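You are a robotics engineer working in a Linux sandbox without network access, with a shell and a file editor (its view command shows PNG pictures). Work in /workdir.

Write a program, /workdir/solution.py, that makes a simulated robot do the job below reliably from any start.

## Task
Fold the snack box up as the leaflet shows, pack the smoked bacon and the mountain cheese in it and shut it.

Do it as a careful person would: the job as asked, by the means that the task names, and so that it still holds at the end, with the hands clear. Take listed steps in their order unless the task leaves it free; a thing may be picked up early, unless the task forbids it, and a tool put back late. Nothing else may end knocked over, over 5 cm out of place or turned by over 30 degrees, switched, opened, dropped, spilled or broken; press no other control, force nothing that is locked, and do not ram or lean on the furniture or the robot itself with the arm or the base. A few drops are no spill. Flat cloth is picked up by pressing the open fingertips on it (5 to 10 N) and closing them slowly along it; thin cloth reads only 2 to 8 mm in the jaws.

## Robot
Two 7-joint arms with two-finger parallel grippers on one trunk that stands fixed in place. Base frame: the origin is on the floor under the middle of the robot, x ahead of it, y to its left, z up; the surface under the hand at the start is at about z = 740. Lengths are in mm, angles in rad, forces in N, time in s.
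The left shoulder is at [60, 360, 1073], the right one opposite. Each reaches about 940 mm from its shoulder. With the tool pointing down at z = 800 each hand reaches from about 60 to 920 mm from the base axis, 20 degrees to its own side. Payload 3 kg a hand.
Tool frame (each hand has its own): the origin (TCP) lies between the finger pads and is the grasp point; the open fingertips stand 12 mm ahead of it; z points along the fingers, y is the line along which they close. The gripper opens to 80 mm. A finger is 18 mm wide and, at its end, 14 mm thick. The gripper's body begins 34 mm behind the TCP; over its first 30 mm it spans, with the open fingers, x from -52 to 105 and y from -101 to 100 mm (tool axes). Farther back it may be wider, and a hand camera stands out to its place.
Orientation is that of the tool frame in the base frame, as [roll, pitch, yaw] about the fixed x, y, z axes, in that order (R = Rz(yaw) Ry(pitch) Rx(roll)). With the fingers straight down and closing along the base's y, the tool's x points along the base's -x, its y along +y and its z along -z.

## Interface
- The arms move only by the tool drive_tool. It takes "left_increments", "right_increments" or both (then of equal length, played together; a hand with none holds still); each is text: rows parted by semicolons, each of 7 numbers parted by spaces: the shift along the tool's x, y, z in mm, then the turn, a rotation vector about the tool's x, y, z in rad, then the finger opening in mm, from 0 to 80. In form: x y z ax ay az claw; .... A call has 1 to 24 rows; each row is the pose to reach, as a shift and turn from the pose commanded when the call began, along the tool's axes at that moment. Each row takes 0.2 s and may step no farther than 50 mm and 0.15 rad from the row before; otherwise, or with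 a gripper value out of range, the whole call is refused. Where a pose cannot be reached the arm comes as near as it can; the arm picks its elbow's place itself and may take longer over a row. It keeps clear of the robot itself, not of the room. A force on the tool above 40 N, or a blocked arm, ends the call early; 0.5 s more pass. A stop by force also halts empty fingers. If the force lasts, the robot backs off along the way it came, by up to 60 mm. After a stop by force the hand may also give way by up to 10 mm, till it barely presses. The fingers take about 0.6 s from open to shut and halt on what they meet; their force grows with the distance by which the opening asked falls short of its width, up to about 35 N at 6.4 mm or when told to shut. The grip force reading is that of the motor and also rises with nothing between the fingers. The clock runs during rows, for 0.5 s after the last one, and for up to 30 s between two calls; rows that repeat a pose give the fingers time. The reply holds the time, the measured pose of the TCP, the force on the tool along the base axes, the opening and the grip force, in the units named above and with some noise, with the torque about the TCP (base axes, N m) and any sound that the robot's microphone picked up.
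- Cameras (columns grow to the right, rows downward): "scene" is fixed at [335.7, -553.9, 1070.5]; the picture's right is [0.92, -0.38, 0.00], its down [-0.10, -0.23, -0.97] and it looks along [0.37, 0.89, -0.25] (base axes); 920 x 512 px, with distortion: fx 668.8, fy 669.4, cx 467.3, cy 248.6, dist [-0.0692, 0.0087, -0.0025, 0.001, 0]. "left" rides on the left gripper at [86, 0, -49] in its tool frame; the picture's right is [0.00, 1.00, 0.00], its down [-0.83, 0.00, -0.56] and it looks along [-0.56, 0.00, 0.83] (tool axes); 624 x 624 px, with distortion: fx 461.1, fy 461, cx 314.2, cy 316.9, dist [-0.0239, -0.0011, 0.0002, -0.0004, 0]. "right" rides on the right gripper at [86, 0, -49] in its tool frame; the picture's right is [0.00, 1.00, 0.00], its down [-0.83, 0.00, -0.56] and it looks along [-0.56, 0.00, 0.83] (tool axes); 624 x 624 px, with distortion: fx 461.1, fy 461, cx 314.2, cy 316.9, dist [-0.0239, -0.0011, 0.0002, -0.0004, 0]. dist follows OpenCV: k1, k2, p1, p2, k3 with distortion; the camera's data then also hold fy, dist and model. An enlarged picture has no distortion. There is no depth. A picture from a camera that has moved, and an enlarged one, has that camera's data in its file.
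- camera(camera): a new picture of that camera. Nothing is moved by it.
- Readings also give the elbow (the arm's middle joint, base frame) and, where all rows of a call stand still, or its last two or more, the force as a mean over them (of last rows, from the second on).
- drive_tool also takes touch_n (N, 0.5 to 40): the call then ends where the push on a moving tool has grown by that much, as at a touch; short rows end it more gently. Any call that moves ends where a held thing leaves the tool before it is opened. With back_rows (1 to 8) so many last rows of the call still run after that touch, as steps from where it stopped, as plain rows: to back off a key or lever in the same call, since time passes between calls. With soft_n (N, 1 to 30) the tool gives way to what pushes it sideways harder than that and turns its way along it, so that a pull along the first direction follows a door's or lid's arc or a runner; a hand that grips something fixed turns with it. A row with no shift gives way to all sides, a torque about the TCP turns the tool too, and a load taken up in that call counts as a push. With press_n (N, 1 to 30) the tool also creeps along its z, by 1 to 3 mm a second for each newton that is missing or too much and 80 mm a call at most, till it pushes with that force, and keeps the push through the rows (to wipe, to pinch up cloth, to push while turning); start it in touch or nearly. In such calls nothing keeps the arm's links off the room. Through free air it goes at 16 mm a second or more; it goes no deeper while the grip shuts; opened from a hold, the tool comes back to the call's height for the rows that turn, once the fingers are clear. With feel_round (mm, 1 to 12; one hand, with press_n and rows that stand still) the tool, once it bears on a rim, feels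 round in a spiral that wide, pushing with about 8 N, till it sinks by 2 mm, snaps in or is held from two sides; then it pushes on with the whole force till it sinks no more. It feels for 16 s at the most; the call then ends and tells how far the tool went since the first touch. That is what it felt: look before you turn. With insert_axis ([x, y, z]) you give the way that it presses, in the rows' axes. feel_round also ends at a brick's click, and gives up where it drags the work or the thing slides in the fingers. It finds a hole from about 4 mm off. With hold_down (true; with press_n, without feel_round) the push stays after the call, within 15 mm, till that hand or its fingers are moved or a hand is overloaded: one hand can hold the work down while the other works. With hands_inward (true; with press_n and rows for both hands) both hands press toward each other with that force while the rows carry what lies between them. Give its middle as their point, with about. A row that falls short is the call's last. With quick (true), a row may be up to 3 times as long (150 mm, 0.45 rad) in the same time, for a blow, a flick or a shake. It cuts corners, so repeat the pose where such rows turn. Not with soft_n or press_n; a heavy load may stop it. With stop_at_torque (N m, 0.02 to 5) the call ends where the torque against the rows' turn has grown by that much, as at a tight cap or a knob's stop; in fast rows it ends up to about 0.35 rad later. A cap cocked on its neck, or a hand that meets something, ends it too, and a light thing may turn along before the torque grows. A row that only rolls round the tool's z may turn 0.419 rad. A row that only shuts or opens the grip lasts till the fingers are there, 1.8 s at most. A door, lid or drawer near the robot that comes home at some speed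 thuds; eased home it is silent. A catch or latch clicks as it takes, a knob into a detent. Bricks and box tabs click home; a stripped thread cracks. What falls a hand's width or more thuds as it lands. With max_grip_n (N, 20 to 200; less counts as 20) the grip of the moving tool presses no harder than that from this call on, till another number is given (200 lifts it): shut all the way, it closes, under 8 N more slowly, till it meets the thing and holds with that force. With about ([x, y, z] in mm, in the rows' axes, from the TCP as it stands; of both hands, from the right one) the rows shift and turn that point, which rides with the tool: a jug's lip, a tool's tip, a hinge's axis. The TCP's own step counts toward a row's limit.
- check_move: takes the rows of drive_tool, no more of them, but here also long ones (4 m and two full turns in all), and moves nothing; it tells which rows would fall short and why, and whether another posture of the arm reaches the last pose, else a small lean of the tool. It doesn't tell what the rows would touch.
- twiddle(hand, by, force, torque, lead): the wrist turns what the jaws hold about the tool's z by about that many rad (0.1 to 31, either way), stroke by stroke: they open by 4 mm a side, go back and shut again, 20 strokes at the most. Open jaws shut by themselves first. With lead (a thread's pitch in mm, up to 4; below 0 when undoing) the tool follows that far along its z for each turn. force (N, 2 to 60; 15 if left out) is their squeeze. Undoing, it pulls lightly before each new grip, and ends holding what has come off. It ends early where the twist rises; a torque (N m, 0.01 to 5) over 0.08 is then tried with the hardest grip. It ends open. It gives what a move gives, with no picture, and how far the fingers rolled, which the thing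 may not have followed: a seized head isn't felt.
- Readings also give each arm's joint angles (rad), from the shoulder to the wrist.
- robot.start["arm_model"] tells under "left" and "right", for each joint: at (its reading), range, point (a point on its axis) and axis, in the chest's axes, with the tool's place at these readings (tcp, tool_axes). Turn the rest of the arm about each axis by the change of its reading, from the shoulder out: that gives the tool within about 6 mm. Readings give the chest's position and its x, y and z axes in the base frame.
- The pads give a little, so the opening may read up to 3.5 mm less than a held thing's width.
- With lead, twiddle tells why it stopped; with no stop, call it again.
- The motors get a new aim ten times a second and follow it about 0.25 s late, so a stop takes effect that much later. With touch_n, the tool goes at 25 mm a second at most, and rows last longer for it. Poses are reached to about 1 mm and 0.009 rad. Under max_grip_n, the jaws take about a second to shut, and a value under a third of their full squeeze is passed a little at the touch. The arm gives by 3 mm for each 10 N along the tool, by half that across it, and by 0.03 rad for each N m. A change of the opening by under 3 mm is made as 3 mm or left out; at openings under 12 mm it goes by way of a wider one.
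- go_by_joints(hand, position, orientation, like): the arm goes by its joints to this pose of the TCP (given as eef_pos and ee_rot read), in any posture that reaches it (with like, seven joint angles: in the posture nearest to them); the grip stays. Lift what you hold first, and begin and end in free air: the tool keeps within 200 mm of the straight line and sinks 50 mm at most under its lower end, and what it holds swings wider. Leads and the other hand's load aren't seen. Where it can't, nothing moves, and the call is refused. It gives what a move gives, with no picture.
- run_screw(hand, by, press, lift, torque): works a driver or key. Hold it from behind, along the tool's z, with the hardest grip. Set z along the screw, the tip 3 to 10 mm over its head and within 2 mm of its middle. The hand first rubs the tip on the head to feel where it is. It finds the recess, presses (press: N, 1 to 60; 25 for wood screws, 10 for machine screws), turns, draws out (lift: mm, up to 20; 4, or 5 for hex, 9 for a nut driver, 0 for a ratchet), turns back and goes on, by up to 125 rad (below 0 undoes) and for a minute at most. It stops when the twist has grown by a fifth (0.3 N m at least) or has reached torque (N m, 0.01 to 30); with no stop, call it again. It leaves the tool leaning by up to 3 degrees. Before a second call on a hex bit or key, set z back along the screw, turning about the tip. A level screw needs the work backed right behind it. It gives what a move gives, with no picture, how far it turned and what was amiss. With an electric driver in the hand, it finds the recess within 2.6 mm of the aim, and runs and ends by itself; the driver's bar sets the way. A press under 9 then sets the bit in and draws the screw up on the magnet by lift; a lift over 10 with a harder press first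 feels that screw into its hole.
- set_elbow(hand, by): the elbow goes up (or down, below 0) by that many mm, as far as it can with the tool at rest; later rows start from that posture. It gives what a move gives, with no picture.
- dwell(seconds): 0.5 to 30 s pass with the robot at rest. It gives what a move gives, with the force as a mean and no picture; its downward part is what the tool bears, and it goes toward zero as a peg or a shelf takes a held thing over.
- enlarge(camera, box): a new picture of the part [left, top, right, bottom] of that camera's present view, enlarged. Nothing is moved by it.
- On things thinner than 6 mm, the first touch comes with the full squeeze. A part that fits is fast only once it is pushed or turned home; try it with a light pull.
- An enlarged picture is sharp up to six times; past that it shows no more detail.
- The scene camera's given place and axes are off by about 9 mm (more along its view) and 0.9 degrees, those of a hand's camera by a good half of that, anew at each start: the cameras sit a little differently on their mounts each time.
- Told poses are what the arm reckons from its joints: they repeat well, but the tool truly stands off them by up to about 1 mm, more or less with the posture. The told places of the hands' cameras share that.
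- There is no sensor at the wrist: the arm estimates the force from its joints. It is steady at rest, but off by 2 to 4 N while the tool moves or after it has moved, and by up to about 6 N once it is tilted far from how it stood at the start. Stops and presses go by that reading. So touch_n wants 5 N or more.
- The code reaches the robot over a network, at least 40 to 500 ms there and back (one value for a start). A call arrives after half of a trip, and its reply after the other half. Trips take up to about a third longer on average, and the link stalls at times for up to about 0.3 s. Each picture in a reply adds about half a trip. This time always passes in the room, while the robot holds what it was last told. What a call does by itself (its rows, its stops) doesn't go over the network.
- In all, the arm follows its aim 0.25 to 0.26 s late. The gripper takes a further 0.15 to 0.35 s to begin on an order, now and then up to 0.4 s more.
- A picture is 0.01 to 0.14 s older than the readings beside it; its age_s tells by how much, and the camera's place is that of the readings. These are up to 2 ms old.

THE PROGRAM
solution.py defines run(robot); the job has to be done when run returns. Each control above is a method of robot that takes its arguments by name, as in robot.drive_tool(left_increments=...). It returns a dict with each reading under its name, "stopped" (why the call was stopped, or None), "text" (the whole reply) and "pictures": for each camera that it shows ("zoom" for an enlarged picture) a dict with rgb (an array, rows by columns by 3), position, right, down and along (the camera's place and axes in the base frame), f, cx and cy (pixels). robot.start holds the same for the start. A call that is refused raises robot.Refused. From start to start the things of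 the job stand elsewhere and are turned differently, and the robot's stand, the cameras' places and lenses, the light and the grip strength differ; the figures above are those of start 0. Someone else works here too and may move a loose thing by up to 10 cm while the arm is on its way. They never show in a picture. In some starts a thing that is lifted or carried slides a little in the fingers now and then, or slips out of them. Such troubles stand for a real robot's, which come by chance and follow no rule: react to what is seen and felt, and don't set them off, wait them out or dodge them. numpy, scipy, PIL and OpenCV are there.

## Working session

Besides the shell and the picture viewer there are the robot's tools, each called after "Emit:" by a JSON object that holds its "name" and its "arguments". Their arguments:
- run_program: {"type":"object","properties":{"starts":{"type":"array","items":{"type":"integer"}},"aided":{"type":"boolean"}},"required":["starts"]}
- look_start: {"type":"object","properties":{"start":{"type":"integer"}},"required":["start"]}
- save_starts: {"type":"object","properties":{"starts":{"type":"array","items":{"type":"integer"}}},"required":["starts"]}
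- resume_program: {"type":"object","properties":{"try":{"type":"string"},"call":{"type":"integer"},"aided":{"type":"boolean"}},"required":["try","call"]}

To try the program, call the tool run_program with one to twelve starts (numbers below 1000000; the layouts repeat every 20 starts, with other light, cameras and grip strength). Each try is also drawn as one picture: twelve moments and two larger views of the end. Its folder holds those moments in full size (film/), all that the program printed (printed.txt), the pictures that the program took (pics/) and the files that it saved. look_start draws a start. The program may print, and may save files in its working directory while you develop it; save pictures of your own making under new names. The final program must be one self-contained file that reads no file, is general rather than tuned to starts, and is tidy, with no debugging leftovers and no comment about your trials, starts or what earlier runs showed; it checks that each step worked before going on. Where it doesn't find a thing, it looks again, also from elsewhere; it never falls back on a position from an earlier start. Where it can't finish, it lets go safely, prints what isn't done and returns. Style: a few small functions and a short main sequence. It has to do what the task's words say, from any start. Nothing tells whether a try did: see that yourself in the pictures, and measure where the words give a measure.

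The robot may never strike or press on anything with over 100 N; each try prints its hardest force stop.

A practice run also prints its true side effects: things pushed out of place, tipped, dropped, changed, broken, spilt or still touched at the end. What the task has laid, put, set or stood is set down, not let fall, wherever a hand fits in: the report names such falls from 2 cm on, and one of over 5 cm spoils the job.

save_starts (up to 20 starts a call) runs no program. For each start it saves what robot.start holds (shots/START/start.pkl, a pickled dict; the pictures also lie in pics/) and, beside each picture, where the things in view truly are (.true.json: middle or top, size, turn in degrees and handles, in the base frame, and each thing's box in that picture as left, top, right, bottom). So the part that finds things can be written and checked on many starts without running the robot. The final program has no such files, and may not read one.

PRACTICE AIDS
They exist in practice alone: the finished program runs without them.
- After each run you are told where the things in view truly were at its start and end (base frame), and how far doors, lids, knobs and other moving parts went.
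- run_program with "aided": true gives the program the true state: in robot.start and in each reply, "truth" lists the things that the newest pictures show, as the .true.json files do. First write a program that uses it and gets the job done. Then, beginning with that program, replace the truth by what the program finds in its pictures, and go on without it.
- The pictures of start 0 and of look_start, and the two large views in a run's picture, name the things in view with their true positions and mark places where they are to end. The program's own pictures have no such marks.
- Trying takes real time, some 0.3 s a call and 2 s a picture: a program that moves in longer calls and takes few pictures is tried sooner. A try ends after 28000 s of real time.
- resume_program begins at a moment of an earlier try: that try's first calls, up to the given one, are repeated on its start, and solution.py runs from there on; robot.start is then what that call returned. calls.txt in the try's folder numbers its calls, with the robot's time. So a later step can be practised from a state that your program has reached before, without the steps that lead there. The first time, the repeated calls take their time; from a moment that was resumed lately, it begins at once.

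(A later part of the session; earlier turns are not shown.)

Emit:
{"name": "run_program", "arguments": {"starts": [4017,4104]}}

```text
start 4017: the program ran to its end; ended at 895 s after 337 calls; force stops 0; side effects: none; picture: runs/091_start4017/film.png
truly, at the start (base frame, mm): snack box middle [679.0, 139.0, 741.0], turned 15.0 degrees; smoked bacon middle [737.0, -176.0, 757.0], turned 88.0 degrees; snack box inside top [679.0, 141.0, 743.0], turned 15.0 degrees; mountain cheese middle [829.0, -179.0, 757.0], turned 88.0 degrees; snack box left back ear middle [537.0, 226.0, 741.0], turned to 0.0 degrees (shut 90.0, open 0.0); snack box back wall middle [648.0, 256.0, 741.0], turned to -0.0 degrees (shut 90.0, open 0.0); snack box left lid wing middle [516.0, 344.0, 741.0], turned to 0.0 degrees (shut 90.0, open 0.0); snack box lid middle [619.0, 368.0, 741.0], turned to 0.0 degrees (shut 90.0, open 0.0); snack box left side middle [567.0, 110.0, 741.0], turned to 0.0 degrees (shut 90.0, open 0.0); snack box right lid wing middle [721.0, 398.0, 741.0], turned to 0.0 degrees (shut 90.0, open 0.0); snack box right back ear middle [760.0, 285.0, 741.0], turned to 0.0 degrees (shut 90.0, open 0.0); snack box lid flap middle [591.0, 475.0, 741.0], turned to 0.0 degrees (shut 90.0, open 0.0); picnic board middle [783.0, -177.0, 744.0], turned 88.0 degrees; snack box left front ear middle [598.0, -8.0, 741.0], turned to -0.0 degrees (shut 90.0, open 0.0); snack box inner wall middle [724.0, -30.0, 741.0], turned to 0.0 degrees (shut 90.0, open 0.0); snack box wall top middle [717.0, -4.0, 741.0], turned to -0.0 degrees (shut 90.0, open 0.0)
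truly, at the end (base frame, mm): snack box middle [611.0, 28.0, 741.0], turned 0.0 degrees; snack box inside top [611.0, 30.0, 743.0], turned 0.0 degrees; snack box wall top middle [610.0, -65.0, 790.0], turned to 89.2 degrees (shut 90.0, open 0.0); snack box front wall middle [610.0, -68.0, 766.0], turned to 89.4 degrees (shut 90.0, open 0.0); snack box inner wall middle [610.0, -61.0, 766.0], turned to 89.9 degrees (shut 90.0, open 0.0); snack box lid flap middle [610.0, -58.0, 767.0], turned to 88.3 degrees (shut 90.0, open 0.0); snack box left front ear middle [548.0, -65.0, 766.0], turned to 89.6 degrees (shut 90.0, open 0.0); picnic board middle [783.0, -177.0, 744.0], turned 88.0 degrees; snack box lid middle [611.0, 34.0, 788.0], turned to 91.7 degrees (shut 90.0, open 0.0); snack box left lid wing middle [524.0, 32.0, 769.0], turned to 90.4 degrees (shut 90.0, open 0.0); snack box right lid wing middle [698.0, 31.0, 769.0], turned to 88.9 degrees (shut 90.0, open 0.0); snack box left side middle [519.0, 29.0, 766.0], turned to 89.2 degrees (shut 90.0, open 0.0); snack box right side middle [703.0, 28.0, 766.0], turned to 89.2 degrees (shut 90.0, open 0.0); snack box back wall middle [611.0, 125.0, 766.0], turned to 89.1 degrees (shut 90.0, open 0.0); snack box left back ear middle [547.0, 122.0, 766.0], turned to 89.5 degrees (shut 90.0, open 0.0); leaflet middle [970.0, 274.0, 873.0], turned -89.0 degrees
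truly, parts that move: snack box left back ear turns from 90 (shut) to 0 (open) degrees: 0 at the start, -27.9 to 145 on the way, 89.5 at the end; snack box back wall turns from 90 (shut) to 0 (open) degrees: -0 at the start, -0.1 to 90.5 on the way, 89.1 at the end; snack box left lid wing turns from 90 (shut) to 0 (open) degrees: 0 at the start, -0.1 to 153.7 on the way, 90.4 at the end; snack box lid turns from 90 (shut) to 0 (open) degrees: 0 at the start, -1.1 to 91.7 on the way, 91.7 at the end; snack box left side turns from 90 (shut) to 0 (open) degrees: 0 at the start, -0.1 to 147.2 on the way, 89.2 at the end; snack box right lid wing turns from 90 (shut) to 0 (open) degrees: 0 at the start, 0 to 151.6 on the way, 88.9 at the end; snack box right back ear turns from 90 (shut) to 0 (open) degrees: 0 at the start, -8.3 to 144.1 on the way, 89.5 at the end; snack box lid flap turns from 90 (shut) to 0 (open) degrees: 0 at the start, 0 to 117.5 on the way, 88.3 at the end
The box is folded, packed and shut.

start 4104: the program ran to its end; ended at 867 s after 360 calls; force stops 0; side effects: none; picture: runs/091_start4104/film.png
truly, at the start (base frame, mm): snack box middle [559.0, 274.0, 741.0], turned 10.0 degrees; smoked bacon middle [622.0, -63.0, 757.0], turned -80.0 degrees; snack box inside top [559.0, 275.0, 743.0], turned 10.0 degrees; mountain cheese middle [532.0, -79.0, 757.0], turned -80.0 degrees; picnic board middle [577.0, -71.0, 744.0], turned -80.0 degrees; snack box left back ear middle [425.0, 373.0, 741.0], turned to 0.0 degrees (shut 90.0, open 0.0); snack box left side middle [445.0, 254.0, 741.0], turned to 0.0 degrees (shut 90.0, open 0.0); snack box back wall middle [539.0, 393.0, 741.0], turned to -0.0 degrees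 (shut 90.0, open 0.0); snack box left lid wing middle [415.0, 492.0, 741.0], turned to 0.0 degrees (shut 90.0, open 0.0); snack box left front ear middle [465.0, 134.0, 741.0], turned to -0.0 degrees (shut 90.0, open 0.0); snack box lid middle [520.0, 506.0, 741.0], turned to 0.0 degrees (shut 90.0, open 0.0); snack box inner wall middle [588.0, 101.0, 741.0], turned to 0.0 degrees (shut 90.0, open 0.0); snack box front wall middle [579.0, 154.0, 741.0], turned to -0.0 degrees (shut 90.0, open 0.0); snack box right back ear middle [653.0, 411.0, 741.0], turned to 0.0 degrees (shut 90.0, open 0.0); snack box wall top middle [584.0, 127.0, 741.0], turned to -0.0 degrees (shut 90.0, open 0.0); snack box right side middle [673.0, 293.0, 741.0], turned to 0.0 degrees (shut 90.0, open 0.0)
truly, at the end (base frame, mm): snack box middle [531.0, 142.0, 741.0], turned -3.0 degrees; snack box inside top [531.0, 144.0, 743.0], turned -3.0 degrees; snack box wall top middle [526.0, 48.0, 790.0], turned to 89.8 degrees (shut 90.0, open 0.0); picnic board middle [577.0, -71.0, 744.0], turned -80.0 degrees; snack box front wall middle [526.0, 45.0, 766.0], turned to 89.4 degrees (shut 90.0, open 0.0); snack box inner wall middle [527.0, 52.0, 766.0], turned to 89.3 degrees (shut 90.0, open 0.0); snack box lid flap middle [527.0, 56.0, 768.0], turned to 87.7 degrees (shut 90.0, open 0.0); snack box left front ear middle [464.0, 51.0, 766.0], turned to 89.6 degrees (shut 90.0, open 0.0); snack box lid middle [531.0, 148.0, 789.0], turned to 92.2 degrees (shut 90.0, open 0.0); snack box right lid wing middle [618.0, 141.0, 770.0], turned to 90.5 degrees (shut 90.0, open 0.0); snack box left lid wing middle [443.0, 149.0, 770.0], turned to 87.9 degrees (shut 90.0, open 0.0); snack box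 left side middle [439.0, 146.0, 766.0], turned to 89.3 degrees (shut 90.0, open 0.0); snack box right side middle [622.0, 138.0, 766.0], turned to 89.3 degrees (shut 90.0, open 0.0); snack box back wall middle [535.0, 239.0, 766.0], turned to 88.3 degrees (shut 90.0, open 0.0); snack box left back ear middle [470.0, 238.0, 766.0], turned to 89.5 degrees (shut 90.0, open 0.0); red t-shirt middle [880.0, 714.0, 768.0], its own corners (two of the hem, then the upper outer ends) [[875.0, 654.0, 776.0], [855.0, 707.0, 741.0], [891.0, 767.0, 741.0], [917.0, 613.0, 755.0]], the middle of its top edge [941.0, 713.0, 743.0], 20% lying open
truly, parts that move: snack box left back ear turns from 90 (shut) to 0 (open) degrees: 0 at the start, -24.5 to 145.3 on the way, 89.5 at the end; snack box left side turns from 90 (shut) to 0 (open) degrees: 0 at the start, 0 to 145.8 on the way, 89.3 at the end; snack box back wall turns from 90 (shut) to 0 (open) degrees: -0 at the start, -0.3 to 90.5 on the way, 88.3 at the end; snack box left lid wing turns from 90 (shut) to 0 (open) degrees: 0 at the start, 0 to 150.3 on the way, 87.9 at the end; snack box left front ear turns from 90 (shut) to 0 (open) degrees: -0 at the start, -27 to 146.4 on the way, 89.6 at the end; snack box lid turns from 90 (shut) to 0 (open) degrees: 0 at the start, -1 to 92.2 on the way, 92.2 at the end; snack box inner wall turns from 90 (shut) to 0 (open) degrees: 0 at the start, 0 to 106.1 on the way, 89.3 at the end; snack box front wall turns from 90 (shut) to 0 (open) degrees: -0 at the start, -0 to 93.5 on the way, 89.4 at the end
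The box is folded, packed and shut.
```

```bash
cd /workdir; cmp solution.py runs/091_start4017/solution.py && echo same; python - <<'E'
import glob,cv2,numpy as np
T=[]
for d in sorted(glob.glob('runs/091_*')):
    P=sorted(glob.glob(d+'/pics/*.png')); k=max(i for i,p in enumerate(P) if 'left' in p)
    a,b=[cv2.resize(cv2.imread(p)[:500],(200,160),interpolation=cv2.INTER_AREA) for p in (P[k-1],P[-1])]; T+=[a,b[::-1,::-1]]
cv2.imwrite('view/end091.png',np.hstack(T))
E
```

```text
same
```

View /workdir/view/end091.png

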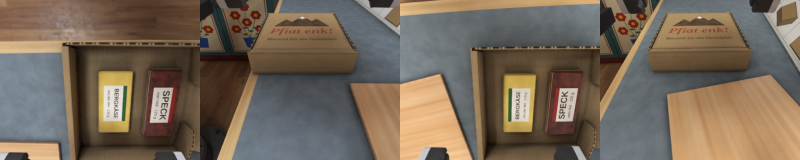

